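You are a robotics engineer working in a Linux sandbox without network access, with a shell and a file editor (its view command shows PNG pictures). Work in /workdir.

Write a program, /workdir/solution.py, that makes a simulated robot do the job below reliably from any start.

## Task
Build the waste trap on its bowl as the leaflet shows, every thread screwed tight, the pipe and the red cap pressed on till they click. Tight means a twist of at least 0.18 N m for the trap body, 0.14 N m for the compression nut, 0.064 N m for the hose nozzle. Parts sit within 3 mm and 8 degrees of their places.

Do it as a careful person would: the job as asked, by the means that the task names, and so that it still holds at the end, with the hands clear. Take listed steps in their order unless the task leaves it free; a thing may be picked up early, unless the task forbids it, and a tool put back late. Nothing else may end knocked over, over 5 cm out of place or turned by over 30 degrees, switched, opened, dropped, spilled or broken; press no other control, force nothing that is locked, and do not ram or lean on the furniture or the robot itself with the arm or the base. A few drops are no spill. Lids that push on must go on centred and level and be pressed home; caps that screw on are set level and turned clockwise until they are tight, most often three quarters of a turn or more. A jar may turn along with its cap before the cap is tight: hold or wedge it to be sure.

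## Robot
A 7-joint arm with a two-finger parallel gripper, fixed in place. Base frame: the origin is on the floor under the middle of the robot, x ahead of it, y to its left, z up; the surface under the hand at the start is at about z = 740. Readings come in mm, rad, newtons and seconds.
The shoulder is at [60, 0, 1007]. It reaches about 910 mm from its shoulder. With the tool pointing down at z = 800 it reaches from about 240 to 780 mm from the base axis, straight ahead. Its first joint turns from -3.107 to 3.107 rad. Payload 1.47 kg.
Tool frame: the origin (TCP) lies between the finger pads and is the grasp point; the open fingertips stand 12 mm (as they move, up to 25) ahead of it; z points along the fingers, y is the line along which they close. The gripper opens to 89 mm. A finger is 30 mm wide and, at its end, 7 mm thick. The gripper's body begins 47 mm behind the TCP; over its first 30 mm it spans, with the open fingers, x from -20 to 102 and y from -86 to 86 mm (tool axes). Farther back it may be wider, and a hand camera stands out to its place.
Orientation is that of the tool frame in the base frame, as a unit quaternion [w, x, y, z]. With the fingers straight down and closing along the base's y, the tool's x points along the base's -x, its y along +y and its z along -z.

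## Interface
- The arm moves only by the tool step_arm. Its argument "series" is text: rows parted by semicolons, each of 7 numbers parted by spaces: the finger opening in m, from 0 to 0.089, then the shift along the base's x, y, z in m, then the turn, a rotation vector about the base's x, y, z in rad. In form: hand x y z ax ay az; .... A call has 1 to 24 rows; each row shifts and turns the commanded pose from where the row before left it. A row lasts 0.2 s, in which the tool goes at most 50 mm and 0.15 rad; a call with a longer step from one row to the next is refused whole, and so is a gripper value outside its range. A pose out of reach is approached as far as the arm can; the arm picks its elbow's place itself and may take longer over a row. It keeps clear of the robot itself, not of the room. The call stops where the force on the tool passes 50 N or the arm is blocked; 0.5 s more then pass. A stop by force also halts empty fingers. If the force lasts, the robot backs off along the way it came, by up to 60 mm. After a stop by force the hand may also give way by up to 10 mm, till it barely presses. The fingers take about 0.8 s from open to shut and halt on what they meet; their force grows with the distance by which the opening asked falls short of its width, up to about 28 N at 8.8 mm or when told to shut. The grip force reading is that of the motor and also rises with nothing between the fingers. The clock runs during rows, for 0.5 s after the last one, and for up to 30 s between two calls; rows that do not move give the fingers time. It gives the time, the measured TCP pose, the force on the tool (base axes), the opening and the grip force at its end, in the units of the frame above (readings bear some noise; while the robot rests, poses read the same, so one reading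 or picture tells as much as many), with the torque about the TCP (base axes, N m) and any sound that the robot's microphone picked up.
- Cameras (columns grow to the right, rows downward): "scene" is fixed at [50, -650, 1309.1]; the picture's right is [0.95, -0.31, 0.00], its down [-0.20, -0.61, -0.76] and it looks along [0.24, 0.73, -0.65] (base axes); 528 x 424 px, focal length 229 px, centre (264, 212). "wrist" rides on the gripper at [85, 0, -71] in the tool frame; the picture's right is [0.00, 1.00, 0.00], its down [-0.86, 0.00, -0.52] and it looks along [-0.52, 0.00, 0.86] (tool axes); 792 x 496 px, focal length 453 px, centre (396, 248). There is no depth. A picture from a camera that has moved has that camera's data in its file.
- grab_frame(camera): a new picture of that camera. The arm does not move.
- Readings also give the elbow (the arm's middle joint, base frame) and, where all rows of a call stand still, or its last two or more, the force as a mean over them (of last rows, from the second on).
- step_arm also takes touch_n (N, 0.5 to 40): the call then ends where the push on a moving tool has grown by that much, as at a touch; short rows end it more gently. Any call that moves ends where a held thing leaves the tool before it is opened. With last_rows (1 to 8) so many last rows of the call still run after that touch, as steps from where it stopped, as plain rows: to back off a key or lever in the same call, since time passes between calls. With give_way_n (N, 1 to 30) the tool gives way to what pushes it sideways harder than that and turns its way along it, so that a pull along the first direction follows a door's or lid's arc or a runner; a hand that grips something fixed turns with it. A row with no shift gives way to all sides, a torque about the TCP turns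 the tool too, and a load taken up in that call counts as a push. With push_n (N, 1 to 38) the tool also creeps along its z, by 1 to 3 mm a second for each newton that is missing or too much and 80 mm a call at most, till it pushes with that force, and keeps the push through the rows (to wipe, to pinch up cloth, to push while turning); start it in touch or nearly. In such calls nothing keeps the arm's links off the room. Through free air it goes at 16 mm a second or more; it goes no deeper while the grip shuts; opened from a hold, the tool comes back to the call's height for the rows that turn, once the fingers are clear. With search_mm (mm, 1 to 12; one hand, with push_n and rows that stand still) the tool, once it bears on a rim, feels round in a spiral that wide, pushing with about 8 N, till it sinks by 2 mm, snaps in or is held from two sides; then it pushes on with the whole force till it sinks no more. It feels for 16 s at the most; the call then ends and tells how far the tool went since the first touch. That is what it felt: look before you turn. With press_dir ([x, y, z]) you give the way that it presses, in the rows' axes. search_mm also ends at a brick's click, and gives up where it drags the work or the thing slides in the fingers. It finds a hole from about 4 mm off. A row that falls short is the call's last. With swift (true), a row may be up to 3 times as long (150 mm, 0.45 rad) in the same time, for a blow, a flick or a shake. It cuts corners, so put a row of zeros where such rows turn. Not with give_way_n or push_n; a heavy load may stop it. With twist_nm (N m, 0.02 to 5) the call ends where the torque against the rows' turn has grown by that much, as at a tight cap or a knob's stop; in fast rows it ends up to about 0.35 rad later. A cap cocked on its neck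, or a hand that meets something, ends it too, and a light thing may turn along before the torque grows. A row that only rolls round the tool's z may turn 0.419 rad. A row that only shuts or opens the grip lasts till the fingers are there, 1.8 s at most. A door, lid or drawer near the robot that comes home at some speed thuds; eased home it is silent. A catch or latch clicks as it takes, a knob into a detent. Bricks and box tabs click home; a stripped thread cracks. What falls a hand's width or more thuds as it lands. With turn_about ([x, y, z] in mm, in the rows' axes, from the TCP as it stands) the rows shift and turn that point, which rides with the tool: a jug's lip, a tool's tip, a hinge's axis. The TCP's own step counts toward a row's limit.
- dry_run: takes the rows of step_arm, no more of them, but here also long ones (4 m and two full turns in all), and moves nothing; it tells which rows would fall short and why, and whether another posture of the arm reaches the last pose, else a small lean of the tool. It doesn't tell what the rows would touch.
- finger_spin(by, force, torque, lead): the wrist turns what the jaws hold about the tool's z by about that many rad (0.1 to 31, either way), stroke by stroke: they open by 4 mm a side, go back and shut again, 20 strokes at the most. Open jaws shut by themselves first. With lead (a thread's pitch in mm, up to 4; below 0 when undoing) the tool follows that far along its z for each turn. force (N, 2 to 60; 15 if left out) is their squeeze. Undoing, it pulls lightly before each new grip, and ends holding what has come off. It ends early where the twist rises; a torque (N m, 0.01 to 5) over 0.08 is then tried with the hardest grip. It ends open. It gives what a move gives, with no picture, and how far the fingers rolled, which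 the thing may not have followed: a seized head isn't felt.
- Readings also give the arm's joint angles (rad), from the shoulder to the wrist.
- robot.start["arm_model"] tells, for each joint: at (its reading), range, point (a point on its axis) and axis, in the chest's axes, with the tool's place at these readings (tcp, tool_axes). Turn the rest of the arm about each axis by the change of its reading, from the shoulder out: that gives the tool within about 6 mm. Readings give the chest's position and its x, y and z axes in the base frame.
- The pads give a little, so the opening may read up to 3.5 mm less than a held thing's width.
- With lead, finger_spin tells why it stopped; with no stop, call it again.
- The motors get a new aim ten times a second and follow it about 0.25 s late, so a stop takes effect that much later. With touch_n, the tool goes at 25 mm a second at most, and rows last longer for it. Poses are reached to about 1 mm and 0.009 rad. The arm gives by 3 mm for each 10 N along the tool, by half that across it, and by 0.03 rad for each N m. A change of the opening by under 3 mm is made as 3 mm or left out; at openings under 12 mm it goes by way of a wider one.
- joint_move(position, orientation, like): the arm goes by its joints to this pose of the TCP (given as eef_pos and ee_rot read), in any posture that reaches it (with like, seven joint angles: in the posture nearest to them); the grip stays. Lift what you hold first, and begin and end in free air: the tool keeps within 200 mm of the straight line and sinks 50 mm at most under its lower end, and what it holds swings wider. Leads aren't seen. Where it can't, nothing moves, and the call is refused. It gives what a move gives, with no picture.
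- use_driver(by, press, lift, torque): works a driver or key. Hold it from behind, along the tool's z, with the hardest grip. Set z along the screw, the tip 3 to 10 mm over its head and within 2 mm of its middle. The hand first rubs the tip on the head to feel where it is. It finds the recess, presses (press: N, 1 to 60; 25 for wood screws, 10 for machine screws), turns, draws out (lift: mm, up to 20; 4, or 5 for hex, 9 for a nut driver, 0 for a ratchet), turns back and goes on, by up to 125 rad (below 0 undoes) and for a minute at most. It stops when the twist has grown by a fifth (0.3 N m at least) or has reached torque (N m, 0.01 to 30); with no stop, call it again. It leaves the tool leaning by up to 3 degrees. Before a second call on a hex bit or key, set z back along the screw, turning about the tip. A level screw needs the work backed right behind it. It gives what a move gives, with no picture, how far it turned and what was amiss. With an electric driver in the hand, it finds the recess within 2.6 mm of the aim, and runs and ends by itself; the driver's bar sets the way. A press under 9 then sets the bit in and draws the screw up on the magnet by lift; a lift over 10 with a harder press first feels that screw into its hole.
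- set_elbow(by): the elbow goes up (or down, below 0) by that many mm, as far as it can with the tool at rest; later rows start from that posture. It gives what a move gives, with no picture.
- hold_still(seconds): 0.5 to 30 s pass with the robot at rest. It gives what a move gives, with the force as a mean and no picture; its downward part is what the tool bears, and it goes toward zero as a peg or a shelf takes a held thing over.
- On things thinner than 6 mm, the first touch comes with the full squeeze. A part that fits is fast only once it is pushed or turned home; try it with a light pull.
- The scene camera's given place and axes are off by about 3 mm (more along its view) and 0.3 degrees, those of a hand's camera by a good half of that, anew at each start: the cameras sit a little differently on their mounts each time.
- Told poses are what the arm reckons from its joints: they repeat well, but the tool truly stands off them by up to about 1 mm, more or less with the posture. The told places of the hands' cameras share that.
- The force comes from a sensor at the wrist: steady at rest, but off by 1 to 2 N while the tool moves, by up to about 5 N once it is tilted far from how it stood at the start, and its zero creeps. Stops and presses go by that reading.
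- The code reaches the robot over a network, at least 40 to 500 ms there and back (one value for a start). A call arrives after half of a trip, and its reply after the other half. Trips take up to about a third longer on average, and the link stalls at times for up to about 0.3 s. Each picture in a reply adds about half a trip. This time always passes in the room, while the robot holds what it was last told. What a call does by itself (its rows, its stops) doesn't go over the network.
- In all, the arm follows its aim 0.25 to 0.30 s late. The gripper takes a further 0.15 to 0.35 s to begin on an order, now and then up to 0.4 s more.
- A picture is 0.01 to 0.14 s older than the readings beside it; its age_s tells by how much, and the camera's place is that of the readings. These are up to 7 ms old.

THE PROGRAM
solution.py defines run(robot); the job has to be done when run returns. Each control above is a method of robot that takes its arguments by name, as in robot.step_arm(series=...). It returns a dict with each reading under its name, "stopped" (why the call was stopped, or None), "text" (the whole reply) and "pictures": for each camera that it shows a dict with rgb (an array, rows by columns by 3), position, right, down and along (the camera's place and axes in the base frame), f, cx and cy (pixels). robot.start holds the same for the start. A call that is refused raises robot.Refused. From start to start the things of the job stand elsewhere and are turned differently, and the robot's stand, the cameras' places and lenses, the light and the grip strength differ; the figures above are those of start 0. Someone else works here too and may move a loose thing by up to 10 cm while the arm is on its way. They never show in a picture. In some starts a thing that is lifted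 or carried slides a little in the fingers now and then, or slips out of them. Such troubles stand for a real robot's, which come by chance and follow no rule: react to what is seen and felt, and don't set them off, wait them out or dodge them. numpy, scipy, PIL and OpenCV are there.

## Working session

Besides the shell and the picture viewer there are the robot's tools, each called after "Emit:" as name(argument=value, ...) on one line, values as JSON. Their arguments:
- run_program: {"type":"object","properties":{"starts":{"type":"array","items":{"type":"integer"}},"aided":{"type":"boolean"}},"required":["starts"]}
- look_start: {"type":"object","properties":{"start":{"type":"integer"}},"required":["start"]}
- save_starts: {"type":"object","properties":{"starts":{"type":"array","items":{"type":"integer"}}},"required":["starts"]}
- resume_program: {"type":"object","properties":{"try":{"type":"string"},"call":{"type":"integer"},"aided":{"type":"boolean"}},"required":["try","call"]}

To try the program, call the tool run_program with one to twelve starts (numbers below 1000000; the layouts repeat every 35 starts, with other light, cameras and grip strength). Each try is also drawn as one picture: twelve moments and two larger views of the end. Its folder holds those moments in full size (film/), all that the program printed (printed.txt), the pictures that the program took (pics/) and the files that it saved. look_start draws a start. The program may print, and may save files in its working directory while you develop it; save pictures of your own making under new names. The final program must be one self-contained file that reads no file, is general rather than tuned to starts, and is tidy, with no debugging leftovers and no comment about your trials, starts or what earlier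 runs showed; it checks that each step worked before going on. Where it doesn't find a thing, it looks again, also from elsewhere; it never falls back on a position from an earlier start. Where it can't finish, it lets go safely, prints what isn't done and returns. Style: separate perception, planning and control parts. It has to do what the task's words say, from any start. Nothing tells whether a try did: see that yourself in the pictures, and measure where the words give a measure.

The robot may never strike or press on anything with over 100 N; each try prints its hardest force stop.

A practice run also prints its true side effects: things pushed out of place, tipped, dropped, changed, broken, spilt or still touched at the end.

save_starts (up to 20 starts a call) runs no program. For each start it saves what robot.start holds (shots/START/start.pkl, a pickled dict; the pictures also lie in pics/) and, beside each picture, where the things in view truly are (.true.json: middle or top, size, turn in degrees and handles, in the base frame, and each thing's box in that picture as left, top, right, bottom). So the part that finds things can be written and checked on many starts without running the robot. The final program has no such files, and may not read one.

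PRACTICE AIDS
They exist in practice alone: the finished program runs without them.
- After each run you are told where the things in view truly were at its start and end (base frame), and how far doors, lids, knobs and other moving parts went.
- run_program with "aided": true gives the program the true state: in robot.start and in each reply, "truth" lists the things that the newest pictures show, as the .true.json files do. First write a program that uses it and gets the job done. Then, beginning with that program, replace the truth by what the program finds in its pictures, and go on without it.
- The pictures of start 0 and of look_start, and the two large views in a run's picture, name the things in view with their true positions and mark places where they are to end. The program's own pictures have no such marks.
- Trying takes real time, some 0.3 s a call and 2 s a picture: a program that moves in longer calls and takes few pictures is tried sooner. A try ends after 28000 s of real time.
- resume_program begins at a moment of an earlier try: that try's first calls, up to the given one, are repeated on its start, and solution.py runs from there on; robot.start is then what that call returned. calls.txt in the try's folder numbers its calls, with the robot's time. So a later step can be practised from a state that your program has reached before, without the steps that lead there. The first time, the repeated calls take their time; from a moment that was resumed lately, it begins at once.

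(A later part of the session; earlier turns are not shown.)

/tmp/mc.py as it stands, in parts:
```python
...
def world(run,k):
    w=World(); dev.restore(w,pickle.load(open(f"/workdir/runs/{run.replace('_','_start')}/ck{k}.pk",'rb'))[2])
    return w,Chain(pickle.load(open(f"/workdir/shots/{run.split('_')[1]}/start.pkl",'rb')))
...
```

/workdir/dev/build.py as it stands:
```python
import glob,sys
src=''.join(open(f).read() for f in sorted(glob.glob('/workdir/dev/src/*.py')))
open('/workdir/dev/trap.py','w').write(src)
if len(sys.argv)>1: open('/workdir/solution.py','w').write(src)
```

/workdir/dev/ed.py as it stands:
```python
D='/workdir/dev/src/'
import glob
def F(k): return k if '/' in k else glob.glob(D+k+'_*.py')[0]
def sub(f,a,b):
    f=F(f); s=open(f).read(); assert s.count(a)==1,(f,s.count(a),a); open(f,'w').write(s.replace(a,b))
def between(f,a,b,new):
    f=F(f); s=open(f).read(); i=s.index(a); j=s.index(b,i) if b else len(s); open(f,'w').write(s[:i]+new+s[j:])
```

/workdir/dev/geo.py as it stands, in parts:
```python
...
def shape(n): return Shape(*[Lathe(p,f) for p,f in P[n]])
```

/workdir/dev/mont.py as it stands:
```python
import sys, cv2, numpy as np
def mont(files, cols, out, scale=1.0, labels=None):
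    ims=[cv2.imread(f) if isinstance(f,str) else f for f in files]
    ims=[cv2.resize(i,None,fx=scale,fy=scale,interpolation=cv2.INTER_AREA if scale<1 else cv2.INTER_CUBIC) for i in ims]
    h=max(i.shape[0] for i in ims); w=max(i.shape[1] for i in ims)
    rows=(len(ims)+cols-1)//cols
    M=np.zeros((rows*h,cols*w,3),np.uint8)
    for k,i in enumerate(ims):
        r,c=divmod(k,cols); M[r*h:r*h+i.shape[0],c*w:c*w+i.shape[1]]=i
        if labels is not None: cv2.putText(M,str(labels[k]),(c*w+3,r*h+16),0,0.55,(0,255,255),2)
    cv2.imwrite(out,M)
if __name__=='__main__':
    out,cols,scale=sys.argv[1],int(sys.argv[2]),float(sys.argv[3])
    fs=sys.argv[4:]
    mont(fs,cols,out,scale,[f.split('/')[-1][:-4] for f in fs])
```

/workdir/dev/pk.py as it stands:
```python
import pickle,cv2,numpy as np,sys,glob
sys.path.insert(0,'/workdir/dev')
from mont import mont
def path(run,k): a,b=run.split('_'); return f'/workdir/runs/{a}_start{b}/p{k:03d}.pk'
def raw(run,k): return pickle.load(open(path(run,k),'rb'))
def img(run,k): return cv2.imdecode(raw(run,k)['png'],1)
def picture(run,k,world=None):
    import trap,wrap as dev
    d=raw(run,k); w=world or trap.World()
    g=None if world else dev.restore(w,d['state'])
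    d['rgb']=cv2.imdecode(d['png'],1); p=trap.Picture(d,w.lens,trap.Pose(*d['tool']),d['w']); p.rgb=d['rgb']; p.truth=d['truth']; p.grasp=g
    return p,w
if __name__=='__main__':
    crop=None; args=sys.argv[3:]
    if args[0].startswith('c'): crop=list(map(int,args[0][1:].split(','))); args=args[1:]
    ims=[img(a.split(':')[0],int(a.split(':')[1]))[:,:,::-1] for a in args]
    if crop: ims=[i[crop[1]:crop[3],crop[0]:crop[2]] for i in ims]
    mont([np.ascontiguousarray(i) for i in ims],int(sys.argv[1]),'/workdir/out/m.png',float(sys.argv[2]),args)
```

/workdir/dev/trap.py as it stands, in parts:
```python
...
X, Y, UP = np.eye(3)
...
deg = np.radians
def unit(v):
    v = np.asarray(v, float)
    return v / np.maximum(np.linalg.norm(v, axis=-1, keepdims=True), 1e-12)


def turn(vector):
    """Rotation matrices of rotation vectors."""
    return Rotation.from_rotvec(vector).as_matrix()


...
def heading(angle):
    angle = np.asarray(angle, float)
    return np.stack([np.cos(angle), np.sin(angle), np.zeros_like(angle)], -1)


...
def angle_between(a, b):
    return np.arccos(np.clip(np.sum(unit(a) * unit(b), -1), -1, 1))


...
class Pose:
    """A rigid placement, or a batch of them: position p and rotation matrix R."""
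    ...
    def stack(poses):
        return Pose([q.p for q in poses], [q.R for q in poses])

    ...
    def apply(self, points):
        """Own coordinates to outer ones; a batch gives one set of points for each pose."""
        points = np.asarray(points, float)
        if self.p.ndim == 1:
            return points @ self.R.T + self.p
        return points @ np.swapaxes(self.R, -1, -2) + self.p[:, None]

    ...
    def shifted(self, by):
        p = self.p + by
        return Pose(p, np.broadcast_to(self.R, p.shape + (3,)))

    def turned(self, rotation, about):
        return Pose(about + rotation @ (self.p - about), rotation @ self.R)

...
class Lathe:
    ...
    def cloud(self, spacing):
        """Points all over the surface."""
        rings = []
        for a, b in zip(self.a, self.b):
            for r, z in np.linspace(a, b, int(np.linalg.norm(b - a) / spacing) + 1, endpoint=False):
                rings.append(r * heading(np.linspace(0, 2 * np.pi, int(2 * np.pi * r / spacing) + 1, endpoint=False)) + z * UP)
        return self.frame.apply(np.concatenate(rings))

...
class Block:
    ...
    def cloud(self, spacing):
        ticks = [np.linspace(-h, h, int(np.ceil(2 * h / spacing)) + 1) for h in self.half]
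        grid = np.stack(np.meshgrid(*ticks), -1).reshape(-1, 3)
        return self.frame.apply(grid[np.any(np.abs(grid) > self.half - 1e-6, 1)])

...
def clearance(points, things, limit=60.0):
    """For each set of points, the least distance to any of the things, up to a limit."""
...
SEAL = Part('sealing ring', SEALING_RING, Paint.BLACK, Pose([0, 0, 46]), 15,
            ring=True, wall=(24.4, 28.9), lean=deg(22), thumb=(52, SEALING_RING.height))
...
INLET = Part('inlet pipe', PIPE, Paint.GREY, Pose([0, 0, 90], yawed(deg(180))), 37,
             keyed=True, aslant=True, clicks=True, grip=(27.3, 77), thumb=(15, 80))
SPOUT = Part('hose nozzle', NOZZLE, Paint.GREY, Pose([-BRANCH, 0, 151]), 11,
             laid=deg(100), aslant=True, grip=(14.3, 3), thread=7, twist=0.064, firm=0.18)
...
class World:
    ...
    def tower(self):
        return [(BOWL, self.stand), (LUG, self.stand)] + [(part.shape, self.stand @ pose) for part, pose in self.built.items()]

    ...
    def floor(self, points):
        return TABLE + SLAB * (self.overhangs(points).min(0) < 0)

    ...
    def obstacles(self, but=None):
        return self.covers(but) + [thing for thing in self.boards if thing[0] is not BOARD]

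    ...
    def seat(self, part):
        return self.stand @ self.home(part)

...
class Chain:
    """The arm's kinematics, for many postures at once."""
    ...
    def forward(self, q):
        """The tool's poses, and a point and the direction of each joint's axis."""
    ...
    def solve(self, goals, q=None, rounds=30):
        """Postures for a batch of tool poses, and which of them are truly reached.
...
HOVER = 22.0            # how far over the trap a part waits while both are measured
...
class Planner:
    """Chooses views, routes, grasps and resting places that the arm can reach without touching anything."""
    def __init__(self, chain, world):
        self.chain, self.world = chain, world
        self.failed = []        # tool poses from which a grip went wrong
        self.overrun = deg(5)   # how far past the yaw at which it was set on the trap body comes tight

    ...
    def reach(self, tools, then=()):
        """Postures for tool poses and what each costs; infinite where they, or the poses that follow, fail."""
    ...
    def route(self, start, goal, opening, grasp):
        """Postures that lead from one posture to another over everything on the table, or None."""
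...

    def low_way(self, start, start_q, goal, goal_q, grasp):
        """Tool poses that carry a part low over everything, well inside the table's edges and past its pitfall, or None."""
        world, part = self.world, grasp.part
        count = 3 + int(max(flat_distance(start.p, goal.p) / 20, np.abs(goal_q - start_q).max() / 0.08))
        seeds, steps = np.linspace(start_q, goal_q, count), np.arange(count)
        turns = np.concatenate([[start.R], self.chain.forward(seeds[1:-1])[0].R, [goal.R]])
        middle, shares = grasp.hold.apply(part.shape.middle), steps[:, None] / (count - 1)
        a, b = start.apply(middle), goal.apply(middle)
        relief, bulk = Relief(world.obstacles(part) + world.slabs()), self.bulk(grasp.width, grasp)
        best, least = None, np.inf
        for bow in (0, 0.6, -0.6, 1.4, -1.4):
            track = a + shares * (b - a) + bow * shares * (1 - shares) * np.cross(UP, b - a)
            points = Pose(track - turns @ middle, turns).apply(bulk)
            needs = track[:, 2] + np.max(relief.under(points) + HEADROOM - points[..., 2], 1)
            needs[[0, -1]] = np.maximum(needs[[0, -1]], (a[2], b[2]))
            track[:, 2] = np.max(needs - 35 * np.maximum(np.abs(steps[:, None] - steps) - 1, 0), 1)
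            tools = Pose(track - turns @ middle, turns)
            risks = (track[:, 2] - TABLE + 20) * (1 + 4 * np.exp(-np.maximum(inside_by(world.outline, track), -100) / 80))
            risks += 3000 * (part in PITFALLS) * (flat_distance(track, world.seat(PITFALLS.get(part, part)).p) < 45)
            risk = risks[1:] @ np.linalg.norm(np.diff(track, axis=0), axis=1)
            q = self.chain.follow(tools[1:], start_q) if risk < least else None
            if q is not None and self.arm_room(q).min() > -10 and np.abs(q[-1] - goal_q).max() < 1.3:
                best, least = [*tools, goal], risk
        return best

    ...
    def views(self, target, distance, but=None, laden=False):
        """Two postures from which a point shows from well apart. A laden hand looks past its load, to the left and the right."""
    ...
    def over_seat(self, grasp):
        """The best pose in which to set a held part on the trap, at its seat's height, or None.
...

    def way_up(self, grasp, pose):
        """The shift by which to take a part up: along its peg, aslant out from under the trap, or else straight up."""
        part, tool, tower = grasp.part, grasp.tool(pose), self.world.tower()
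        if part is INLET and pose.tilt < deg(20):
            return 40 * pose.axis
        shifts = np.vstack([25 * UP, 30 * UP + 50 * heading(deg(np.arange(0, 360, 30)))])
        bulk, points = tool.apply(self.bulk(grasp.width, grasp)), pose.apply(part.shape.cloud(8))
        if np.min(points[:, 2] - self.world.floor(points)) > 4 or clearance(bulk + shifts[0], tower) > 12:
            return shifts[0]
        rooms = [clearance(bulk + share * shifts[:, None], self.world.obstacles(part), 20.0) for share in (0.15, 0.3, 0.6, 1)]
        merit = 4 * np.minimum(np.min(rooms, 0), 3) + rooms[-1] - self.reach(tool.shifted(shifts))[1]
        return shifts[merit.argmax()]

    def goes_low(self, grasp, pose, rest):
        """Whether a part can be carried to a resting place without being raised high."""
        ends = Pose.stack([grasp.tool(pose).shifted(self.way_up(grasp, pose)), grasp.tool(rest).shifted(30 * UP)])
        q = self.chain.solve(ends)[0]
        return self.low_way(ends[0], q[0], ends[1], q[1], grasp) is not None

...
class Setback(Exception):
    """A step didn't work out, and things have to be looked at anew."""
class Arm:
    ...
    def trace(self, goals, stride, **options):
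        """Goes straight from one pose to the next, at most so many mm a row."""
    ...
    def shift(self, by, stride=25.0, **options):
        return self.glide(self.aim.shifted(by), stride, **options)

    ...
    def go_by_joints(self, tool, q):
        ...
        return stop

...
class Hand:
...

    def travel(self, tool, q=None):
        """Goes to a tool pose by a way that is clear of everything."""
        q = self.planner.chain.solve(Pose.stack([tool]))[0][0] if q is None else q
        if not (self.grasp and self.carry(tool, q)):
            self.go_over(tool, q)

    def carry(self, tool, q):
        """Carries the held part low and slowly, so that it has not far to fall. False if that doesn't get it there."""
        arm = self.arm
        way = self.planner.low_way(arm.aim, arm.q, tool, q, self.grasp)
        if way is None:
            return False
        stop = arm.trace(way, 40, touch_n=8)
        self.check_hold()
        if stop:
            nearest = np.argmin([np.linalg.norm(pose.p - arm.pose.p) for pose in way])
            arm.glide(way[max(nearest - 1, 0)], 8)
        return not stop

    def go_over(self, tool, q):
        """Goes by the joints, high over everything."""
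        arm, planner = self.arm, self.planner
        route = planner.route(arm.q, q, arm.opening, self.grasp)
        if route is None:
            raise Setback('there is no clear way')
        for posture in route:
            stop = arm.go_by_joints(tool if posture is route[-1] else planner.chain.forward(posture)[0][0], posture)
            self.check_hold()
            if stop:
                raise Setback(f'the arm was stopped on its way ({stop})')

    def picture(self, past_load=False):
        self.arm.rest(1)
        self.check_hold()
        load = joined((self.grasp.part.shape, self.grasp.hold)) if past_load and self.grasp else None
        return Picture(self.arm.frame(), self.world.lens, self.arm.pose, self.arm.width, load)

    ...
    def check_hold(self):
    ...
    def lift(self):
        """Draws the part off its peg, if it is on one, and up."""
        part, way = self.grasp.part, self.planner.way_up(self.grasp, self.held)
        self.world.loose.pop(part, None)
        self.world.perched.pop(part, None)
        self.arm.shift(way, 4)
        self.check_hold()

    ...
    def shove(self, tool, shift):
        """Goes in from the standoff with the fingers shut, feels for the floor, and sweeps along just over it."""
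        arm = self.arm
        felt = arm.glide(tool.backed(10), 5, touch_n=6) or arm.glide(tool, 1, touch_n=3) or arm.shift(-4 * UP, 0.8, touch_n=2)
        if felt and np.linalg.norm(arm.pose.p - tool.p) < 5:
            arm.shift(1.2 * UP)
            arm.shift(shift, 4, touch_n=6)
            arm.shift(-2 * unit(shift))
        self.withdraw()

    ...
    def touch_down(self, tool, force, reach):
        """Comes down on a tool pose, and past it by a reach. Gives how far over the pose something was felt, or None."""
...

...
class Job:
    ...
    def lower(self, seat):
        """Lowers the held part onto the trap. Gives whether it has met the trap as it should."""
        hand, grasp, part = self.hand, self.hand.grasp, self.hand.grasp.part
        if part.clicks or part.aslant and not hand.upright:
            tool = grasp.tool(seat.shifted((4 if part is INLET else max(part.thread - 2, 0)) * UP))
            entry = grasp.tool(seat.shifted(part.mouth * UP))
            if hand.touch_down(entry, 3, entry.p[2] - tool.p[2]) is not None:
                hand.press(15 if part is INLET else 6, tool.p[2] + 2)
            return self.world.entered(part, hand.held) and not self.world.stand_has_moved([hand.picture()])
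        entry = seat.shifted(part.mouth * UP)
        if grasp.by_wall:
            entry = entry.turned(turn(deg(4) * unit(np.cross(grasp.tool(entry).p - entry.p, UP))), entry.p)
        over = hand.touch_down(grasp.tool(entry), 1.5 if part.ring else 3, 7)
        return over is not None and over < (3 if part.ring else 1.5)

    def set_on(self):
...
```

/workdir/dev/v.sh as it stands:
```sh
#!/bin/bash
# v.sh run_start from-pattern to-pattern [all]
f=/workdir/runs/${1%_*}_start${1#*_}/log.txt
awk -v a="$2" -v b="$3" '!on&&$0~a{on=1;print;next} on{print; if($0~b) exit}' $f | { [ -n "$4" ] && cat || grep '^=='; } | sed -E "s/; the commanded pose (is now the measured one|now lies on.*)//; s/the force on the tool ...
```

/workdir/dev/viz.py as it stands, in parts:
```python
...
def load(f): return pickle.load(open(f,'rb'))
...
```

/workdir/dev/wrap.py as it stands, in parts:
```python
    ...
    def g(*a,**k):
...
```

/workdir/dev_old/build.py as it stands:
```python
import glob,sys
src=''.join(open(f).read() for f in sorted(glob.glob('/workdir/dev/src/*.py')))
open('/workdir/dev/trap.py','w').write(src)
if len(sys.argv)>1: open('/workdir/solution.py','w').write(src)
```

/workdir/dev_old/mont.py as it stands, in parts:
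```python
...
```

```bash
cd /workdir; W=200 dev/v.sh 053_26 "recover.. #985" "hover.. #1002" 1 | head -30; cat runs/053_start30/printed.txt; W=200 dev/v.sh 053_30 "======== flat" "END" | sed -n '14,90p'
```

```text
= recover() #985 t=2262
= put_down(<[458.2 334.2 752. ] t0.0 y15.3>) #985 t=2262
#986 step_16 tn8 p=[480.3 321. 802.2] tl=23.2 j7=-0.76 F=[1.2 1.6 -0.3] w=11.2/7 ff=14.8 
= carry() -> True 
#987 step_1 p=[480.3 321.1 802. ] tl=23.2 j7=-0.76 F=[1.1 1.6 -0. ] w=11.2/7 ff=15.1 
= read_hold() -> <[0.4 -15.5 28.3] t156.3 y42.2> true@0:[459.0, 334.0, 784.0] t1 y-51.0 z[782.0, 787.0]
#989 step_6 tn4 p=[479.8 321.6 786.4] tl=23.8 j7=-0.77 F=[1.2 1.2 0.3] w=11.2/7 ff=14.4 
#990 step_24 tn2 p=[480.5 321.7 779.1] tl=23.8 j7=-0.78 F=[1. 1.9 0.2] w=11.2/7 ff=14.8 ['row 11: touch']
= touch_down() -> -2.56 
#991 step_1 p=[480.8 322. 779.8] tl=23.8 j7=-0.78 F=[0.8 2.3 1.6] w=24.5/24 ff=0.0 
#992 step_4 p=[485. 319.2 789.7] tl=23.7 j7=-0.77 F=[1. 1.9 0. ] w=24.5/24 ff=0.1 
#993 step_1 p=[485.8 318.7 791.9] tl=23.7 j7=-0.77 F=[1.3 1.7 0. ] w=24.5/24 ff=0.1 
#994 step_1 p=[485.7 318.8 791.8] tl=23.8 j7=-0.77 F=[1. 1.7 0.1] w=11.2/7 ff=14.6 
#995 step_4 p=[490.3 316.5 803.2] tl=23.7 j7=-0.77 F=[1.2 1.8 -0.3] w=11.2/7 ff=15.4 
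#996 step_1 p=[494. 313.8 814.1] tl=23.7 j7=-0.76 F=[1.1 1.3 -0.2] w=11.2/7 ff=15.0 
= set_on() #996 t=2296
= hover() #996 t=2296
#997 step_15 tn8 p=[309.9 466.8 962.2] tl=23.6 j7=-0.54 F=[1.3 1.5 0.1] w=11.2/7 ff=14.8 
= carry() -> True 
#998 step_1 p=[310. 466.6 962. ] tl=23.6 j7=-0.54 F=[1. 1.3 -0. ] w=11.2/7 ff=14.8 
= read_hold() -> <[0.4 -15.3 28.4] t156.2 y42.3> true@0:[285.0, 471.0, 944.0] t1 y-31.0 z[942.0, 947.0]
= track_stand() -> True <[285. 471.2 739.9] t0.0 y-68.0>true@0:[285.0, 471.0, 770.0] t0 y-68.0 z[740.0, 801.0]
= hover -> <[285. 471.2 909.9] t0.0 y36.1> 
#1000 step_6 tn3.5 p=[309. 466.9 946.4] tl=19.8 j7=-0.52 F=[1.4 1.5 1.6] w=11.2/7 ff=14.3 
#1001 step_13 tn1.5 p=[309. 466.9 946.4] tl=19.8 j7=-0.52 F=[1. 1.8 1.1] w=11.2/7 ff=14.8 ['row 3: touch']
= touch_down() -> 4.94 
#1002 step_4 p=[308.8 466.8 962.7] tl=19.8 j7=-0.51 F=[1.4 1.5 0.4] w=11.2/7 ff=15.0 
= hover() #1002 t=2320
sealing ring: it has left the fingers
compression washer: it has left the fingers
compression nut: it has left the fingers
hose nozzle: it has left the fingers
red cap: it has left the fingers
flat washer: it has left the fingers
flat washer: it does not come to lie as it should
flat washer: it has left the fingers
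The trap is built.
= track_stand() -> True <[328.9 485. 740.4] t0.0 y57.4>true@0:[328.0, 485.0, 770.0] t0 y57.0 z[740.0, 801.0]
= INJECT
= HEARD ['heard: thud'] #793
= hover SETBACK it has left the fingers
= set_on SETBACK it has left the fingers
= recover() #795 t=1592
= find_loose(flat washer) #797 t=1594
= search(flat washer [pic130 pic131]) -> S(<[273.5 509.7 751.5] t0.0 y-2.4> o0.87 s0.65 m1.29) mid[273.5 509.7 753.5] true@0:[273.0, 510.0, 754.0] t180 y-100.0 z[752.0, 756.0]
= find_loose -> <[273.5 509.7 751.5] t0.0 y-2.4> 
= transfer() -> None 
= shove(flat washer) #807 t=1606
= shove(flat washer <[273.5 509.7 751.5] t0.0 y-2.4> [1.1 -0.1 0.2 2.5 -0.6 0.2 -0.6]) -> [<[265.2 509.3 781.2] t150.0 y150.0> [-85. 0. 0.]] 
= find_loose(flat washer) #819 t=1634
= search(flat washer [pic132 pic133]) -> S(<[267.7 512.9 751.7] t0.0 y-7.3> o0.86 s0.69 m1.25) mid[267.7 512.9 753.7] true@0:[267.0, 513.0, 754.0] t180 y-90.0 z[752.0, 756.0]
= search(flat washer [pic134 pic135]) -> S(<[267.4 513. 751.8] t0.0 y-3.6> o0.87 s0.70 m1.33) mid[267.4 513. 753.8] true@0:[267.0, 513.0, 754.0] t180 y-90.0 z[752.0, 756.0]
= find_loose -> <[267.4 513. 751.8] t0.0 y-3.6> 
= transfer() -> None 
= shove(flat washer) #840 t=1661
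= shove(flat washer <[267.4 513. 751.8] t0.0 y-3.6> [1.2 0. 0. 2.4 0.1 0.4 -1.3]) -> [<[259. 512.6 781.4] t150.0 y150.0> [-85. 0. 0.]] 
= find_loose(flat washer) #849 t=1680
= search(flat washer [pic136 pic137]) -> S(<[267.7 512.7 751.5] t0.0 y-10.3> o0.86 s0.74 m1.29) mid[267.7 512.7 753.5] true@0:[267.0, 513.0, 754.0] t180 y-90.0 z[752.0, 756.0]
= search(flat washer [pic138 pic139]) -> S(<[267.3 512.8 751.4] t0.0 y-12.1> o0.88 s0.66 m1.31) mid[267.3 512.8 753.4] true@0:[267.0, 513.0, 754.0] t180 y-90.0 z[752.0, 756.0]
= find_loose -> <[267.3 512.8 751.4] t0.0 y-12.1> 
= transfer() -> None 
= shove(flat washer) #870 t=1708
= shove(flat washer <[267.3 512.8 751.4] t0.0 y-12.1> [1.2 0. 0. 2.4 0.1 0.4 -1.3]) -> [<[259. 512.4 781.1] t150.0 y150.0> [-85. 0. 0.]] 
= find_loose(flat washer) #879 t=1727
= search(flat washer [pic140 pic141]) -> S(<[267.6 512.7 751.5] t0.0 y1.4> o0.88 s0.76 m1.32) mid[267.6 512.7 753.5] true@0:[267.0, 513.0, 754.0] t180 y-90.0 z[752.0, 756.0]
= search(flat washer [pic142 pic143]) -> S(<[267.3 512.8 751.8] t0.0 y-0.8> o0.88 s0.74 m1.39) mid[267.3 512.8 753.8] true@0:[267.0, 513.0, 754.0] t180 y-90.0 z[752.0, 756.0]
= find_loose -> <[267.3 512.8 751.8] t0.0 y-0.8> 
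= transfer() -> None 
= shove(flat washer) #900 t=1754
= shove(flat washer <[267.3 512.8 751.8] t0.0 y-0.8> [1.2 0. -0. 2.4 0.1 0.4 -1.3]) -> [<[258.9 512.4 781.4] t150.0 y150.0> [-85. 0. 0.]] 
= recover() #912 t=1782
= find_loose(flat washer) #914 t=1784
= search(flat washer [pic144 pic145]) -> S(<[261.1 512.6 750.3] t28.4 y-10.9> o0.87 s0.72 m1.26) mid[260.3 513.1 752. ] true@0:[260.0, 514.0, 752.0] t152 y-92.0 z[736.0, 769.0]
= search(flat washer [pic146 pic147]) -> S(<[260.8 512.7 749.8] t27.7 y-8.0> o0.89 s0.72 m1.33) mid[260.1 513.2 751.6] true@0:[260.0, 514.0, 752.0] t152 y-92.0 z[736.0, 769.0]
= find_loose -> <[260.8 512.7 749.8] t27.7 y-8.0> 
= transfer() -> T(G(w12/18 <[0. 16.2 25.7] t180.0 y150.0>) rest None) 
= pick(G(w12/18 <[0. 16.2 25.7] t180.0 y150.0>)) #935 t=1811
= recheck(flat washer pic148) -> <[260.5 513.1 750.8] t28.1 y-8.0> mid[259.7 513.6 752.5] true@0:[260.0, 514.0, 752.0] t152 y-92.0 z[736.0, 769.0]
= close_on() -> None 
= read_hold() -> <[0.2 16.9 24.7] t179.8 y150.0> true@0:[260.0, 514.0, 777.0] t151 y-92.0 z[760.0, 795.0]
= set_on() #945 t=1828
= hover() #945 t=1828
= carry() -> False 
= hover SETBACK it has left the fingers
= set_on SETBACK it has left the fingers
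= recover() #949 t=1835
= find_loose(flat washer) #951 t=1838
= search(flat washer [pic150 pic151]) -> S(<[250. 498.4 749.8] t27.4 y2.5> o0.85 s0.76 m1.32) mid[249.2 498.9 751.6] true@0:[249.0, 500.0, 752.0] t152 y80.0 z[736.0, 769.0]
= find_loose -> <[250. 498.4 749.8] t27.4 y2.5> 
= transfer() -> T(G(w12/18 <[0. -16.2 25.7] t180.0 y150.0>) rest None) 
= pick(G(w12/18 <[0. -16.2 25.7] t180.0 y150.0>)) #961 t=1850
= recheck(flat washer pic152) -> <[250. 499.2 750.8] t27.9 y2.7> mid[249.2 499.7 752.5] true@0:[249.0, 500.0, 752.0] t152 y80.0 z[736.0, 769.0]
= close_on() -> None 
= read_hold() -> <[0.6 -17.1 24.3] t178.3 y150.0> true@0:[249.0, 499.0, 778.0] t153 y81.0 z[762.0, 793.0]
= set_on() #971 t=1868
= hover() #971 t=1868
= carry() -> True 
= read_hold() -> <[0.5 -17.4 24.5] t178.6 y150.0> true@0:[328.0, 484.0, 944.0] t179 y-8.0 z[942.0, 946.0]
= track_stand() -> True <[328.9 486.5 740.3] t0.0 y56.5>true@0:[328.0, 486.0, 770.0] t0 y56.0 z[740.0, 801.0]
= hover -> <[328.9 486.5 910.3] t0.0 y-92.9> 
= touch_down() -> -2.08 
= press_home(flat washer) #983 t=1895
= track_stand() -> True <[328.7 486.3 740.5] t0.0 y56.3>true@0:[328.0, 486.0, 770.0] t0 y56.0 z[740.0, 801.0]
= touch_down() -> -1.1 
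= thumb(flat washer 12 [0.8 -0.5 0. ]) -> [0 -1.1] 
= inspect(flat washer) #991 t=1906
= track_stand() -> True <[328.5 485.6 739.8] t0.0 y56.3>true@0:[328.0, 486.0, 770.0] t0 y56.0 z[740.0, 801.0]
= read_on_trap() -> S(<[328.7 485.1 909.1] t0.6 y56.9> o0.66 s0.76 m0.95) mid[328.8 485.1 911.1] true@0:[328.0, 485.0, 912.0] t180 y-10.0 z[910.0, 913.0]
= inspect -> <[328.7 485.1 909.1] t0.6 y56.9> 
= END t=1917 cpu=206
```

```bash
cd /workdir; W=200 dev/v.sh 053_30 "shove.flat washer. #807" "find_loose" 1 ; W=200 dev/v.sh 053_30 "shove.flat washer. #840" "find_loose" 1;  W=200 dev/v.sh 053_10 "shove.flat washer. #902" "find_loose" 1; grep -n "shove(" runs/053_start*/log.txt | grep -v '#' | cut -c1-220; python3 dev/pk.py 3 0.66 053_30:130 053_30:132 053_30:144 053_26:161 053_26:166 053_10:156
```

```text
= shove(flat washer) #807 t=1606
= shove(flat washer <[273.5 509.7 751.5] t0.0 y-2.4> [1.1 -0.1 0.2 2.5 -0.6 0.2 -0.6]) -> [<[265.2 509.3 781.2] t150.0 y150.0> [-85. 0. 0.]] 
#808 step_1 p=[211.1 451.8 900.8] tl=29.2 j7=-0.64 F=[0.5 0.4 0.8] w=0.0/0 ff=21.3 
#809 joint p=[211.3 451.2 983.9] tl=29.4 j7=-0.90 F=[0.8 0.3 0.4] w=0.0/0 ff=21.8 
#810 joint p=[243.3 522.4 987.5] tl=30.1 j7=-1.10 F=[-0.3 -0.8 0.8] w=0.0/0 ff=21.4 
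#811 joint p=[243.5 521.5 824.6] tl=30.2 j7=-0.94 F=[0.4 0. 0.1] w=0.0/0 ff=21.0 
#812 step_8 tn6 p=[260.4 512.2 790. ] tl=30.1 j7=-0.92 F=[0.1 -0.5 0.3] w=0.0/0 ff=21.0 
#813 step_11 tn3 p=[265.7 509.3 781.4] tl=30.1 j7=-0.92 F=[0.4 -0.3 0.6] w=0.0/0 ff=21.7 
#814 step_6 tn2 p=[265.5 509.3 780.3] tl=30.1 j7=-0.92 F=[0.3 -0.3 0.6] w=0.0/0 ff=21.5 ['row 3: touch']
#815 step_1 p=[265.5 509.2 781.6] tl=30.1 j7=-0.92 F=[0.1 -0.2 0.5] w=0.0/0 ff=21.8 
#816 step_22 tn6 p=[180.4 509.4 781.8] tl=30.1 j7=-0.78 F=[-0.1 -0.1 0.4] w=0.0/0 ff=21.4 
#817 step_1 p=[182.2 509.2 781.5] tl=30.1 j7=-0.78 F=[0.4 -0.5 0.6] w=0.0/0 ff=21.7 
#818 step_4 p=[177.2 512.2 792.1] tl=30.1 j7=-0.79 F=[0.2 -0.7 0.1] w=0.0/0 ff=21.6 
#819 step_2 p=[160.3 521.4 824.9] tl=30.1 j7=-0.80 F=[-0.1 -0.6 0.7] w=0.0/0 ff=21.4 
= find_loose(flat washer) #819 t=1634
= shove(flat washer) #840 t=1661
= shove(flat washer <[267.4 513. 751.8] t0.0 y-3.6> [1.2 0. 0. 2.4 0.1 0.4 -1.3]) -> [<[259. 512.6 781.4] t150.0 y150.0> [-85. 0. 0.]] 
#841 step_1 p=[238.4 471. 902. ] tl=21.1 j7=-1.34 F=[0.6 -0.2 1.2] w=0.0/0 ff=22.4 
#842 joint p=[238. 470.1 986.5] tl=21.1 j7=-1.30 F=[0.2 0. 0.6] w=0.0/0 ff=22.6 
#843 joint p=[237.5 525. 988. ] tl=30.1 j7=-1.09 F=[0.1 -0.6 0.5] w=0.0/0 ff=22.5 
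#844 joint p=[237.2 525.5 824.9] tl=30.1 j7=-0.94 F=[0. -0.9 -0.2] w=0.0/0 ff=22.8 
#845 step_8 tn6 p=[254.7 514.8 790.4] tl=30.1 j7=-0.92 F=[-0.1 -0.4 0.5] w=0.0/0 ff=22.4 
#846 step_11 tn3 p=[258.7 512.6 781.7] tl=30.1 j7=-0.92 F=[0.6 -0.4 0.6] w=0.0/0 ff=22.9 
#847 step_6 tn2 p=[258.7 512.8 778.1] tl=30.1 j7=-0.91 F=[-0.1 -0.7 0.4] w=0.0/0 ff=23.0 
#848 step_4 p=[253.2 516. 788.4] tl=30.1 j7=-0.92 F=[0.6 -0.3 0.3] w=0.0/0 ff=22.3 
#849 step_2 p=[236.8 525.3 821. ] tl=30.1 j7=-0.93 F=[0. -0.7 0.4] w=0.0/0 ff=22.9 
= find_loose(flat washer) #849 t=1680
= shove(flat washer) #902 t=1666
= shove(flat washer <[430.1 58.3 751.8] t0.0 y-2.2> [-0. -0.3 -0. 2.6 0.3 0.8 0.7]) -> [<[432.6 54.6 780.3] t165.0 y-150.0> [-42.5 -73.6 0. ]] 
#903 step_1 p=[433.3 12.5 910.1] tl=16.2 j7=0.71 F=[0.5 1.1 0.1] w=0.0/0 ff=20.4 
#904 joint p=[421.7 47.7 828.4] tl=14.9 j7=2.46 F=[0.1 1. 0. ] w=0.0/0 ff=19.8 
#905 step_8 tn6 p=[430.8 52.9 790.2] tl=14.9 j7=2.30 F=[0.7 1. 0. ] w=0.0/0 ff=20.5 
#906 step_11 tn3 p=[432.9 54.8 779.9] tl=14.8 j7=2.23 F=[0.5 0.9 0.1] w=0.0/0 ff=20.1 
#907 step_6 tn2 p=[433. 54.7 779.6] tl=14.9 j7=2.23 F=[0.4 0.9 0.4] w=0.0/0 ff=20.0 ['row 4: touch']
#908 step_1 p=[432.8 54.4 780.5] tl=14.9 j7=2.24 F=[0.5 0.9 0. ] w=0.0/0 ff=20.0 
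#909 step_22 tn6 p=[390.1 -19.3 781. ] tl=14.9 j7=1.94 F=[0.5 1.2 -0.3] w=0.0/0 ff=20.3 
#910 step_1 p=[391.4 -16.9 780.9] tl=14.9 j7=1.95 F=[0.4 0.8 0. ] w=0.0/0 ff=20.2 
#911 step_3 p=[388.5 -18.8 792. ] tl=14.9 j7=2.04 F=[0.4 0.9 -0.4] w=0.0/0 ff=20.5 
#912 step_2 p=[379.4 -23.7 829.8] tl=14.9 j7=2.19 F=[0.1 0.9 -0.1] w=0.0/0 ff=19.8 
= find_loose(flat washer) #912 t=1691
runs/053_start10/log.txt:92:==   shove(sealing ring <[471.8  98.  777.1] t30.9 y-5.6> [ 0.3 -0.2  0.   2.5 -0.   0.7 -1.2]) -> None 
runs/053_start10/log.txt:1154:==   shove(flat washer <[430.1  58.3 751.8] t0.0 y-2.2> [-0.  -0.3 -0.   2.6  0.3  0.8  0.7]) -> [<[432.6  54.6 780.3] t165.0 y-150.0> [-42.5 -73.6   0. ]] 
runs/053_start30/log.txt:1055:==   shove(flat washer <[273.5 509.7 751.5] t0.0 y-2.4> [ 1.1 -0.1  0.2  2.5 -0.6  0.2 -0.6]) -> [<[265.2 509.3 781.2] t150.0 y150.0> [-85.   0.   0.]] 
runs/053_start30/log.txt:1091:==   shove(flat washer <[267.4 513.  751.8] t0.0 y-3.6> [ 1.2  0.   0.   2.4  0.1  0.4 -1.3]) -> [<[259.  512.6 781.4] t150.0 y150.0> [-85.   0.   0.]] 
runs/053_start30/log.txt:1124:==   shove(flat washer <[267.3 512.8 751.4] t0.0 y-12.1> [ 1.2  0.   0.   2.4  0.1  0.4 -1.3]) -> [<[259.  512.4 781.1] t150.0 y150.0> [-85.   0.   0.]] 
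runs/053_start30/log.txt:1157:==   shove(flat washer <[267.3 512.8 751.8] t0.0 y-0.8> [ 1.2  0.  -0.   2.4  0.1  0.4 -1.3]) -> [<[258.9 512.4 781.4] t150.0 y150.0> [-85.   0.   0.]] 
```

View /workdir/out/m.png

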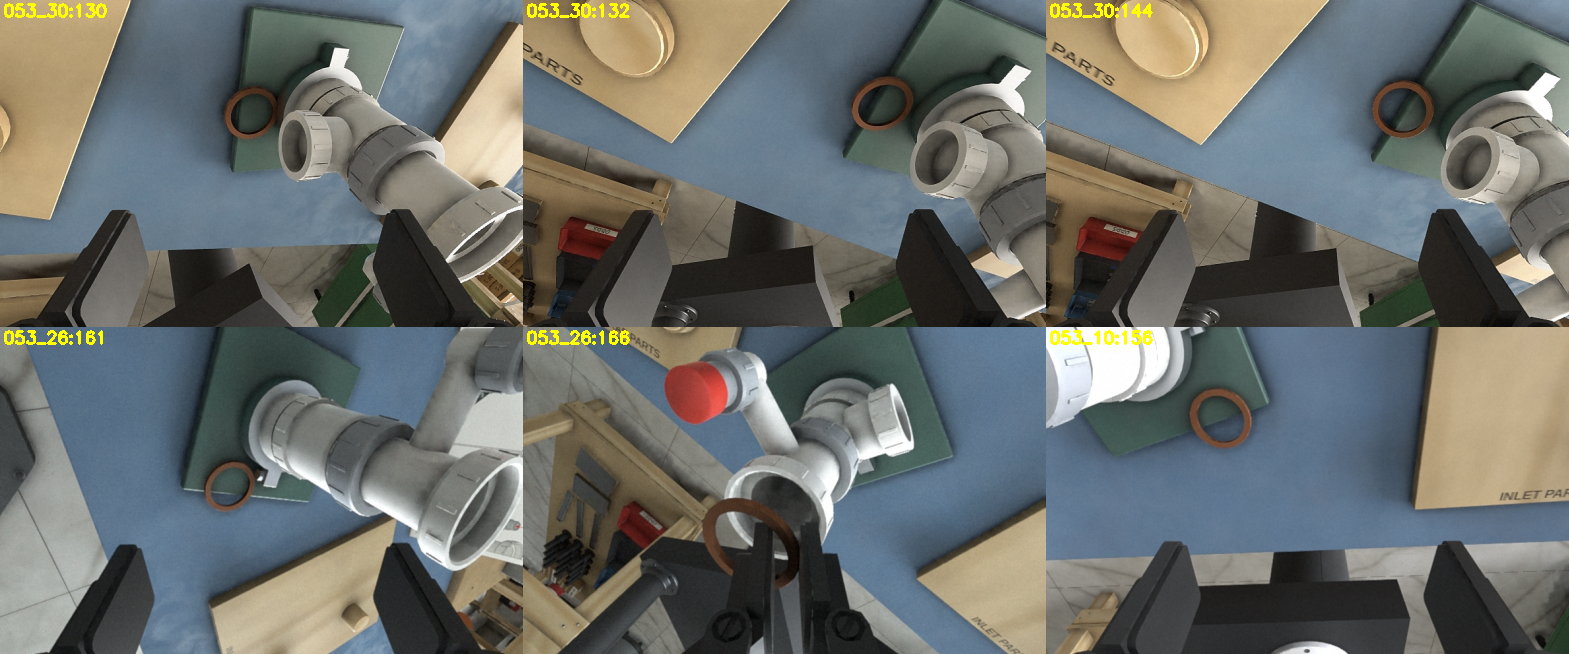

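```bash
cd /workdir; cat > /tmp/t11.py <<'E'
import sys,pickle; sys.path.insert(0,'/workdir/dev')
import wrap as dev, time
from pk import picture,raw
from trap import *
np.set_printoptions(precision=2)
ch=Chain(pickle.load(open('/workdir/shots/7/start.pkl','rb')))
print(ch.low,ch.high)
p,w=picture('053_7',111); pl=Planner(ch,w); print(raw('053_7',111)['n'])
tool=Pose([156.9,580.7,792.9],p.tool.R); q=ch.solve(Pose.stack([tool]))[0][0]; print(q, tool.R)
w.loose[SPOUT]=Pose([219.8,557.5,752])
v=pl.views(w.loose[SPOUT].p+17*UP,250,SPOUT)
for x in pl.route(q,v[0][1],89,None): print(x,ch.forward(x)[0].p,ch.forward(x)[1][0,3:5].round())
p,w=picture('053_7',80); pl=Planner(ch,w); g=p.grasp; print(raw('053_7',80)['n'])
q=ch.solve(Pose.stack([p.tool]))[0][0]; print(q)
t=g.tool(pl.over_seat(g)).shifted((INLET.mouth+HOVER)*UP); qq=ch.solve(Pose.stack([t]))[0][0]
for x in pl.route(q,qq,0,g): print(x,ch.forward(x)[0].p,ch.forward(x)[1][0,3:5].round())
E
python3 /tmp/t11.py; cat runs/*/printed.txt | grep -c refused; grep -l refused runs/*/printed.txt
```

```text
[-3.05 -2.02 -3.05 -0.05 -3.05 -1.66 -3.05] [3.05 2.06 3.05 3.16 3.05 3.11 3.05]
663
[ 1.92  1.23 -0.3   0.98 -0.71  1.69  2.28] [[ 0.32 -0.35  0.88]
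 [-0.12 -0.94 -0.33]
 [ 0.94 -0.   -0.34]]
[ 1.96  0.94 -0.34  1.04 -0.78  1.82  2.08] [[156.9  580.7  968.79]] [[ -25.  253. 1140.]
 [ -72.  596. 1087.]]
[ 1.63  0.68 -0.17  1.27 -0.39  1.51  1.04] [[207.2  564.37 920.27]] [[  57.  225. 1202.]
 [  89.  571. 1150.]]
[1.29 0.43 0.   1.49 0.   1.2  0.  ] [[224.78 574.88 963.12]] [[ 106.  162. 1252.]
 [ 202.  497. 1208.]]
[ 1.29  0.45  0.    1.57 -0.    1.11  0.  ] [[224.78 574.88 924.75]] [[ 108.  168. 1248.]
 [ 202.  497. 1170.]]
484
[ 0.09  0.49  0.07  2.78 -0.29 -1.07 -0.39]
[ 0.05 -0.16 -0.02  2.81 -0.75 -0.55  0.08] [[495.12 145.79 954.72]] [[  66.   -1. 1305.]
 [ 294.    7. 1038.]]
[ 1.12 -0.03  0.    1.99 -0.54  1.3  -1.24] [[ 356.21  353.43 1014.09]] [[  80.   41. 1301.]
 [ 231.  351. 1240.]]
[ 1.11 -0.   -0.    2.05 -0.55  1.23 -1.21] [[356.21 353.43 984.69]] [[  83.   46. 1300.]
 [ 233.  351. 1212.]]
13
runs/033_start4/printed.txt
runs/044_start18/printed.txt
runs/053_start7/printed.txt
```

```bash
cd /workdir; W=200 dev/v.sh 053_10 "INJECT" "======== trap body" | head -70; W=200 dev/v.sh 053_7 "======== compression nut" "======== inlet" | sed -n '12,80p' | grep -v "recheck\|close_on\|carry\|read_hold"
```

```text
= INJECT
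= hover SETBACK it has left the fingers
= set_on SETBACK it has left the fingers
= recover() #103 t=182
= inspect(sealing ring) #105 t=184
= track_stand() -> True <[482.7 98.8 739.9] t0.0 y-67.1>true@0:[482.0, 99.0, 770.0] t0 y-67.0 z[740.0, 801.0]
= read_on_trap() -> None true@0:[465.0, 74.0, 779.0] t70 y-87.0 z[745.0, 813.0]
= find_loose(sealing ring) #114 t=194
= search(sealing ring [pic27 pic28]) -> S(<[466. 74.4 777.5] t69.5 y-27.4> o0.65 s0.47 m0.80) mid[465. 72.8 778.3] true@0:[465.0, 74.0, 779.0] t70 y-87.0 z[745.0, 813.0]
= find_loose -> <[466. 74.4 777.5] t69.5 y-27.4> 
= transfer() -> T(G(w10/15 <[-0. 23.1 29.4] t169.0 y-29.5>) rest None) 
= pick(G(w10/15 <[-0. 23.1 29.4] t169.0 y-29.5>)) #122 t=202
= recheck(sealing ring pic29) -> <[466.4 74.6 778.2] t69.1 y-26.4> mid[465.5 73. 779. ] true@0:[465.0, 74.0, 779.0] t70 y-87.0 z[745.0, 813.0]
= close_on() -> None 
= read_hold() -> <[0.1 23.1 29.6] t166.6 y-29.4> true@0:[465.0, 24.0, 808.0] t72 y-86.0 z[774.0, 842.0]
= set_on() #135 t=224
= hover() #135 t=224
= carry() -> True 
= read_hold() -> <[-0.1 23.4 29.7] t166.7 y-29.4> true@0:[482.0, 98.0, 825.0] t2 y-44.0 z[822.0, 828.0]
= track_stand() -> True <[482.6 98.9 740. ] t0.0 y-67.2>true@0:[482.0, 99.0, 770.0] t0 y-67.0 z[740.0, 801.0]
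= hover -> <[482.6 98.9 786. ] t0.0 y52.8> 
= touch_down() -> -1.61 
= press_home(sealing ring) #147 t=246
= track_stand() -> True <[482.7 98.8 740.2] t0.0 y-67.1>true@0:[482.0, 99.0, 770.0] t0 y-67.0 z[740.0, 801.0]
= touch_down() -> -0.749 
= thumb(sealing ring 12 [0.4 -0.9 0. ]) -> [0 -0.749] 
= inspect(sealing ring) #155 t=257
= track_stand() -> True <[482.6 98.8 740.1] t0.0 y-67.0>true@0:[482.0, 99.0, 770.0] t0 y-67.0 z[740.0, 801.0]
= read_on_trap() -> S(<[482.2 99.3 786.5] t1.9 y-67.1> o0.64 s0.47 m0.87) mid[482.3 99.2 788.5] true@0:[482.0, 100.0, 788.0] t0 y-39.0 z[786.0, 790.0]
= inspect -> <[482.2 99.3 786.5] t1.9 y-67.1> 
= ======== trap body call 162 cpu 70
= track_stand() -> True <[361.2 349.9 741.1] t0.0 y-150.1>true@0:[361.0, 349.0, 770.0] t0 y-150.0 z[740.0, 801.0]
= INJECT
= hover SETBACK it has left the fingers
= set_on SETBACK it has left the fingers
= recover() #255 t=553
= inspect(nut) #257 t=556
= track_stand() -> True <[361.1 349.6 741. ] t0.0 y-150.2>true@0:[361.0, 349.0, 770.0] t0 y-150.0 z[740.0, 801.0]
= read_on_trap() -> None true@0:[337.0, 486.0, 749.0] t180 y-66.0 z[740.0, 758.0]
= find_loose(nut) #264 t=563
= search(nut [pic48 pic49]) -> S(<[337.1 486.2 758.2] t180.0 y-174.3> o0.98 s0.51 m1.35) mid[337. 486.2 749.2] true@0:[337.0, 486.0, 749.0] t180 y-66.0 z[740.0, 758.0]
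= search(nut [pic50 pic51]) -> S(<[337.3 485.9 758.7] t180.0 y-178.3> o0.97 s0.55 m1.54) mid[337.1 485.9 749.7] true@0:[337.0, 486.0, 749.0] t180 y-66.0 z[740.0, 758.0]
= find_loose -> <[337.3 485.9 758.7] t180.0 y-178.3> 
= transfer() -> T(G(w57/71 <[-2.7 0. 12. ] t50.0 y121.5>) rest <[251.4 428.1 768.1] t90.0 y-30.0>) 
= pick(G(w57/71 <[-2.7 0. 12. ] t50.0 y121.5>)) #283 t=589
= put_down(<[251.4 428.1 768.1] t90.0 y-30.0>) #296 t=611
= touch_down() -> -6.86 
= find_loose(nut) #305 t=636
= search(nut [pic55 pic56]) -> S(<[233.4 374.2 759. ] t180.0 y179.5> o0.98 s0.60 m1.63) mid[233.3 374.2 750. ] true@0:[233.0, 374.0, 749.0] t180 y69.0 z[740.0, 758.0]
= find_loose -> <[233.4 374.2 759. ] t180.0 y179.5> 
= transfer() -> T(G(w57/71 <[-2.7 0. 12. ] t50.0 y-106.3>) rest <[251.6 428. 768.2] t90.0 y150.0>) 
= pick(G(w57/71 <[-2.7 0. 12. ] t50.0 y-106.3>)) #314 t=646
= put_down(<[251.6 428. 768.2] t90.0 y150.0>) #326 t=669
= touch_down() -> -7.18 
= find_loose(nut) #335 t=694
= search(nut [pic60 pic61]) -> S(<[231.1 384.4 758.5] t180.0 y173.0> o0.97 s0.61 m1.63) mid[231. 384.4 749.5] true@2:[248.0, 421.0, 769.0] t84 y-135.0 z[739.0, 799.0]
= find_loose -> <[231.1 384.4 758.5] t180.0 y173.0> 
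= transfer() -> T(G(w57/71 <[-2.7 0. 12. ] t50.0 y108.9>) rest <[251.4 428.1 768.1] t90.0 y-30.0>) 
= pick(G(w57/71 <[-2.7 0. 12. ] t50.0 y108.9>)) #344 t=705
= put_down(<[251.4 428.1 768.1] t90.0 y-30.0>) #354 t=726
= touch_down() -> -7.46 
= find_loose(nut) #363 t=749
= search(nut [pic65 pic66]) -> S(<[227.9 439.9 770.2] t90.4 y-29.3> o0.93 s0.64 m1.37) mid[223.6 432. 770.2] true@0:[224.0, 432.0, 769.0] t90 y151.0 z[735.0, 802.0]
= find_loose -> <[227.9 439.9 770.2] t90.4 y-29.3> 
= transfer() -> T(G(w57/71 <[8.3 0. 23.6] t140.0 y59.6>) rest <[219.8 557.4 752. ] t0.0 y87.5>) 
= pick(G(w57/71 <[8.3 0. 23.6] t140.0 y59.6>)) #372 t=760
= put_down(<[219.8 557.4 752. ] t0.0 y87.5>) #384 t=782
= touch_down() -> -6.82 
= recover() #393 t=804
= find_loose(nut) #395 t=807
= search(nut [pic70 pic71]) -> S(<[220.5 555.9 753.7] t0.0 y87.7> o0.98 s0.47 m1.49) mid[220.5 556.1 762.7] true@0:[220.0, 556.0, 761.0] t0 y-104.0 z[752.0, 770.0]
= find_loose -> <[220.5 555.9 753.7] t0.0 y87.7> 
= transfer() -> T(G(w57/71 <[0. -0. 24.] t180.0 y-13.8>) rest None) 
= pick(G(w57/71 <[0. -0. 24.] t180.0 y-13.8>)) #406 t=820
= set_on() #418 t=840
```

```bash
cd /workdir; cat > /tmp/e1.py <<'E'
import sys; sys.path.insert(0,'/workdir/dev')
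from ed import *
between('40','    def way_up(self, grasp, pose):','    def goes_low','''    def way_up(self, grasp, pose):
        """The shift by which to take a part up: along its peg, aslant out from under the trap, or else straight up."""
        part, tool = grasp.part, grasp.tool(pose)
        if part is INLET and pose.tilt < deg(20):
            return 40 * pose.axis
        bulk, points = tool.apply(self.bulk(grasp.width, grasp)), pose.apply(part.shape.cloud(8))
        if np.min(points[:, 2] - self.world.floor(points)) > 4 or clearance(bulk + 25 * UP, self.world.tower()) > 12:
            return 25 * UP
        return self.way_out(tool, grasp.width, grasp)

''')
sub('40','''    def low_way(self, start''','''    def way_out(self, tool, opening, grasp):
        """A short shift that takes the hand, and what it holds, to where it has more room, both round it and over it."""
        shifts = np.vstack([25 * UP, *(rise * UP + 50 * heading(deg(np.arange(0, 360, 30))) for rise in (30, 10))])
        bulk, things = tool.apply(self.bulk(opening, grasp)), self.world.obstacles(grasp and grasp.part)
        along = [clearance(bulk + share * shifts[:, None], things, 20.0) for share in (0.15, 0.3, 0.6, 1)]
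        over = [clearance(bulk + shifts[:, None] + rise * UP, things, 20.0) for rise in (25, 50, 75, 100)]
        merit = 4 * np.minimum(np.min(along, 0), 3) + along[-1] + np.mean(over, 0) + 0.1 * shifts[:, 2]
        return shifts[np.argmax(merit - self.reach(tool.shifted(shifts))[1])]

    def low_way(self, start''')
sub('40','''        self.failed = []        # tool poses from which a grip went wrong''','''        self.failed = []        # tool poses from which a grip or a look went wrong''')
between('50','    def travel(self, tool, q=None):','    def carry(','''    def travel(self, tool, q=None):
        """Goes to a tool pose by a way that is clear of everything. A hand that is hemmed in edges out first."""
        arm, planner = self.arm, self.planner
        q = planner.chain.solve(Pose.stack([tool]))[0][0] if q is None else q
        for _ in range(3):
            if self.grasp and self.carry(tool, q) or self.go_over(tool, q):
                return
            arm.shift(planner.way_out(arm.pose, arm.opening, self.grasp), 4, touch_n=8)
            self.check_hold()
        planner.failed.append(tool)
        raise Setback('there is no clear way')

''')
between('50','    def go_over(self, tool, q):','    def picture(','''    def go_over(self, tool, q):
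        """Goes high over everything: by the joints, or where that is refused in rows along the same way. False if there is none."""
        arm, chain = self.arm, self.planner.chain
        route = self.planner.route(arm.q, q, arm.opening, self.grasp)
        for posture in route or ():
            goal = tool if posture is route[-1] else chain.forward(posture)[0][0]
            try:
                stop = arm.go_by_joints(goal, posture)
            except Setback:
                stop = arm.trace([*chain.forward(np.linspace(arm.q, posture, 12)[1:-1])[0], goal], 25)
            self.check_hold()
            if stop:
                self.planner.failed.append(tool)
                raise Setback(f'the arm was stopped on its way ({stop})')
        return route is not None

''')
sub('50','''        if felt and np.linalg.norm(arm.pose.p - tool.p) < 5:
            arm.shift(1.2 * UP)
''','''        if not felt or np.linalg.norm(arm.pose.p - tool.p) < 5:
            arm.shift(1.2 * UP)
''')
sub('60','''        entry = seat.shifted(part.mouth * UP)
        if grasp.by_wall:
            entry = entry.turned(turn(deg(4) * unit(np.cross(grasp.tool(entry).p - entry.p, UP))), entry.p)
        over = hand.touch_down(grasp.tool(entry), 1.5 if part.ring else 3, 7)
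        return over is not None and over < (3 if part.ring else 1.5)
''','''        entry, dip = seat.shifted(part.mouth * UP), 0.0
        if grasp.by_wall:       # its far side dips, and the more so if a leaning hand's outer finger would meet the trap first
            dip = deg(4) + 0.6 * max(angle_between(grasp.hold.axis, -UP) - part.lean, 0) * (part is not SEAL)
            entry = entry.turned(turn(dip * unit(np.cross(grasp.tool(entry).p - entry.p, UP))), entry.p)
        over = hand.touch_down(grasp.tool(entry), 1.5 if part.ring else 3, 7)
        return over is not None and over < (2 + 15 * dip if grasp.by_wall else 3 if part.ring else 1.5)
''')
sub('60','''            else:
                world.loose.pop(part, None)
                target, distance''','''            else:
                world.loose.pop(part, None)
                self.planner.failed.extend(picture.tool for picture in pictures)
                target, distance''')
E
python3 /tmp/e1.py; python3 dev/build.py; cat > /tmp/t11.py <<'E'
import sys,pickle; sys.path.insert(0,'/workdir/dev')
import wrap as dev, time
from pk import picture,raw
from trap import *
np.set_printoptions(precision=2)
ch=Chain(pickle.load(open('/workdir/shots/10/start.pkl','rb')))
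p,w=picture('053_10',161); pl=Planner(ch,w); g=p.grasp; tool=p.tool
q=ch.solve(Pose.stack([tool]))[0][0]; print(q,tool.p)
t=g.tool(pl.over_seat(g)).shifted((g.part.mouth+HOVER)*UP); qq=ch.solve(Pose.stack([t]))[0][0]
for k in range(3):
    print(pl.low_way(tool,q,t,qq,g) is not None, pl.route(q,qq,7,g) is not None)
    s=pl.way_out(tool,7,g); tool=tool.shifted(s); q=ch.solve(Pose.stack([tool]),q)[0][0]; print(s)
E
python3 /tmp/t11.py
```

```text
[-0.15 -0.13  0.19  2.86 -1.16  0.09 -0.13] [400.12  57.09 796.49]
False False
[-43.3  25.   30. ]
True True
[-25.   43.3  30. ]
True True
[-50.   0.  30.]
```

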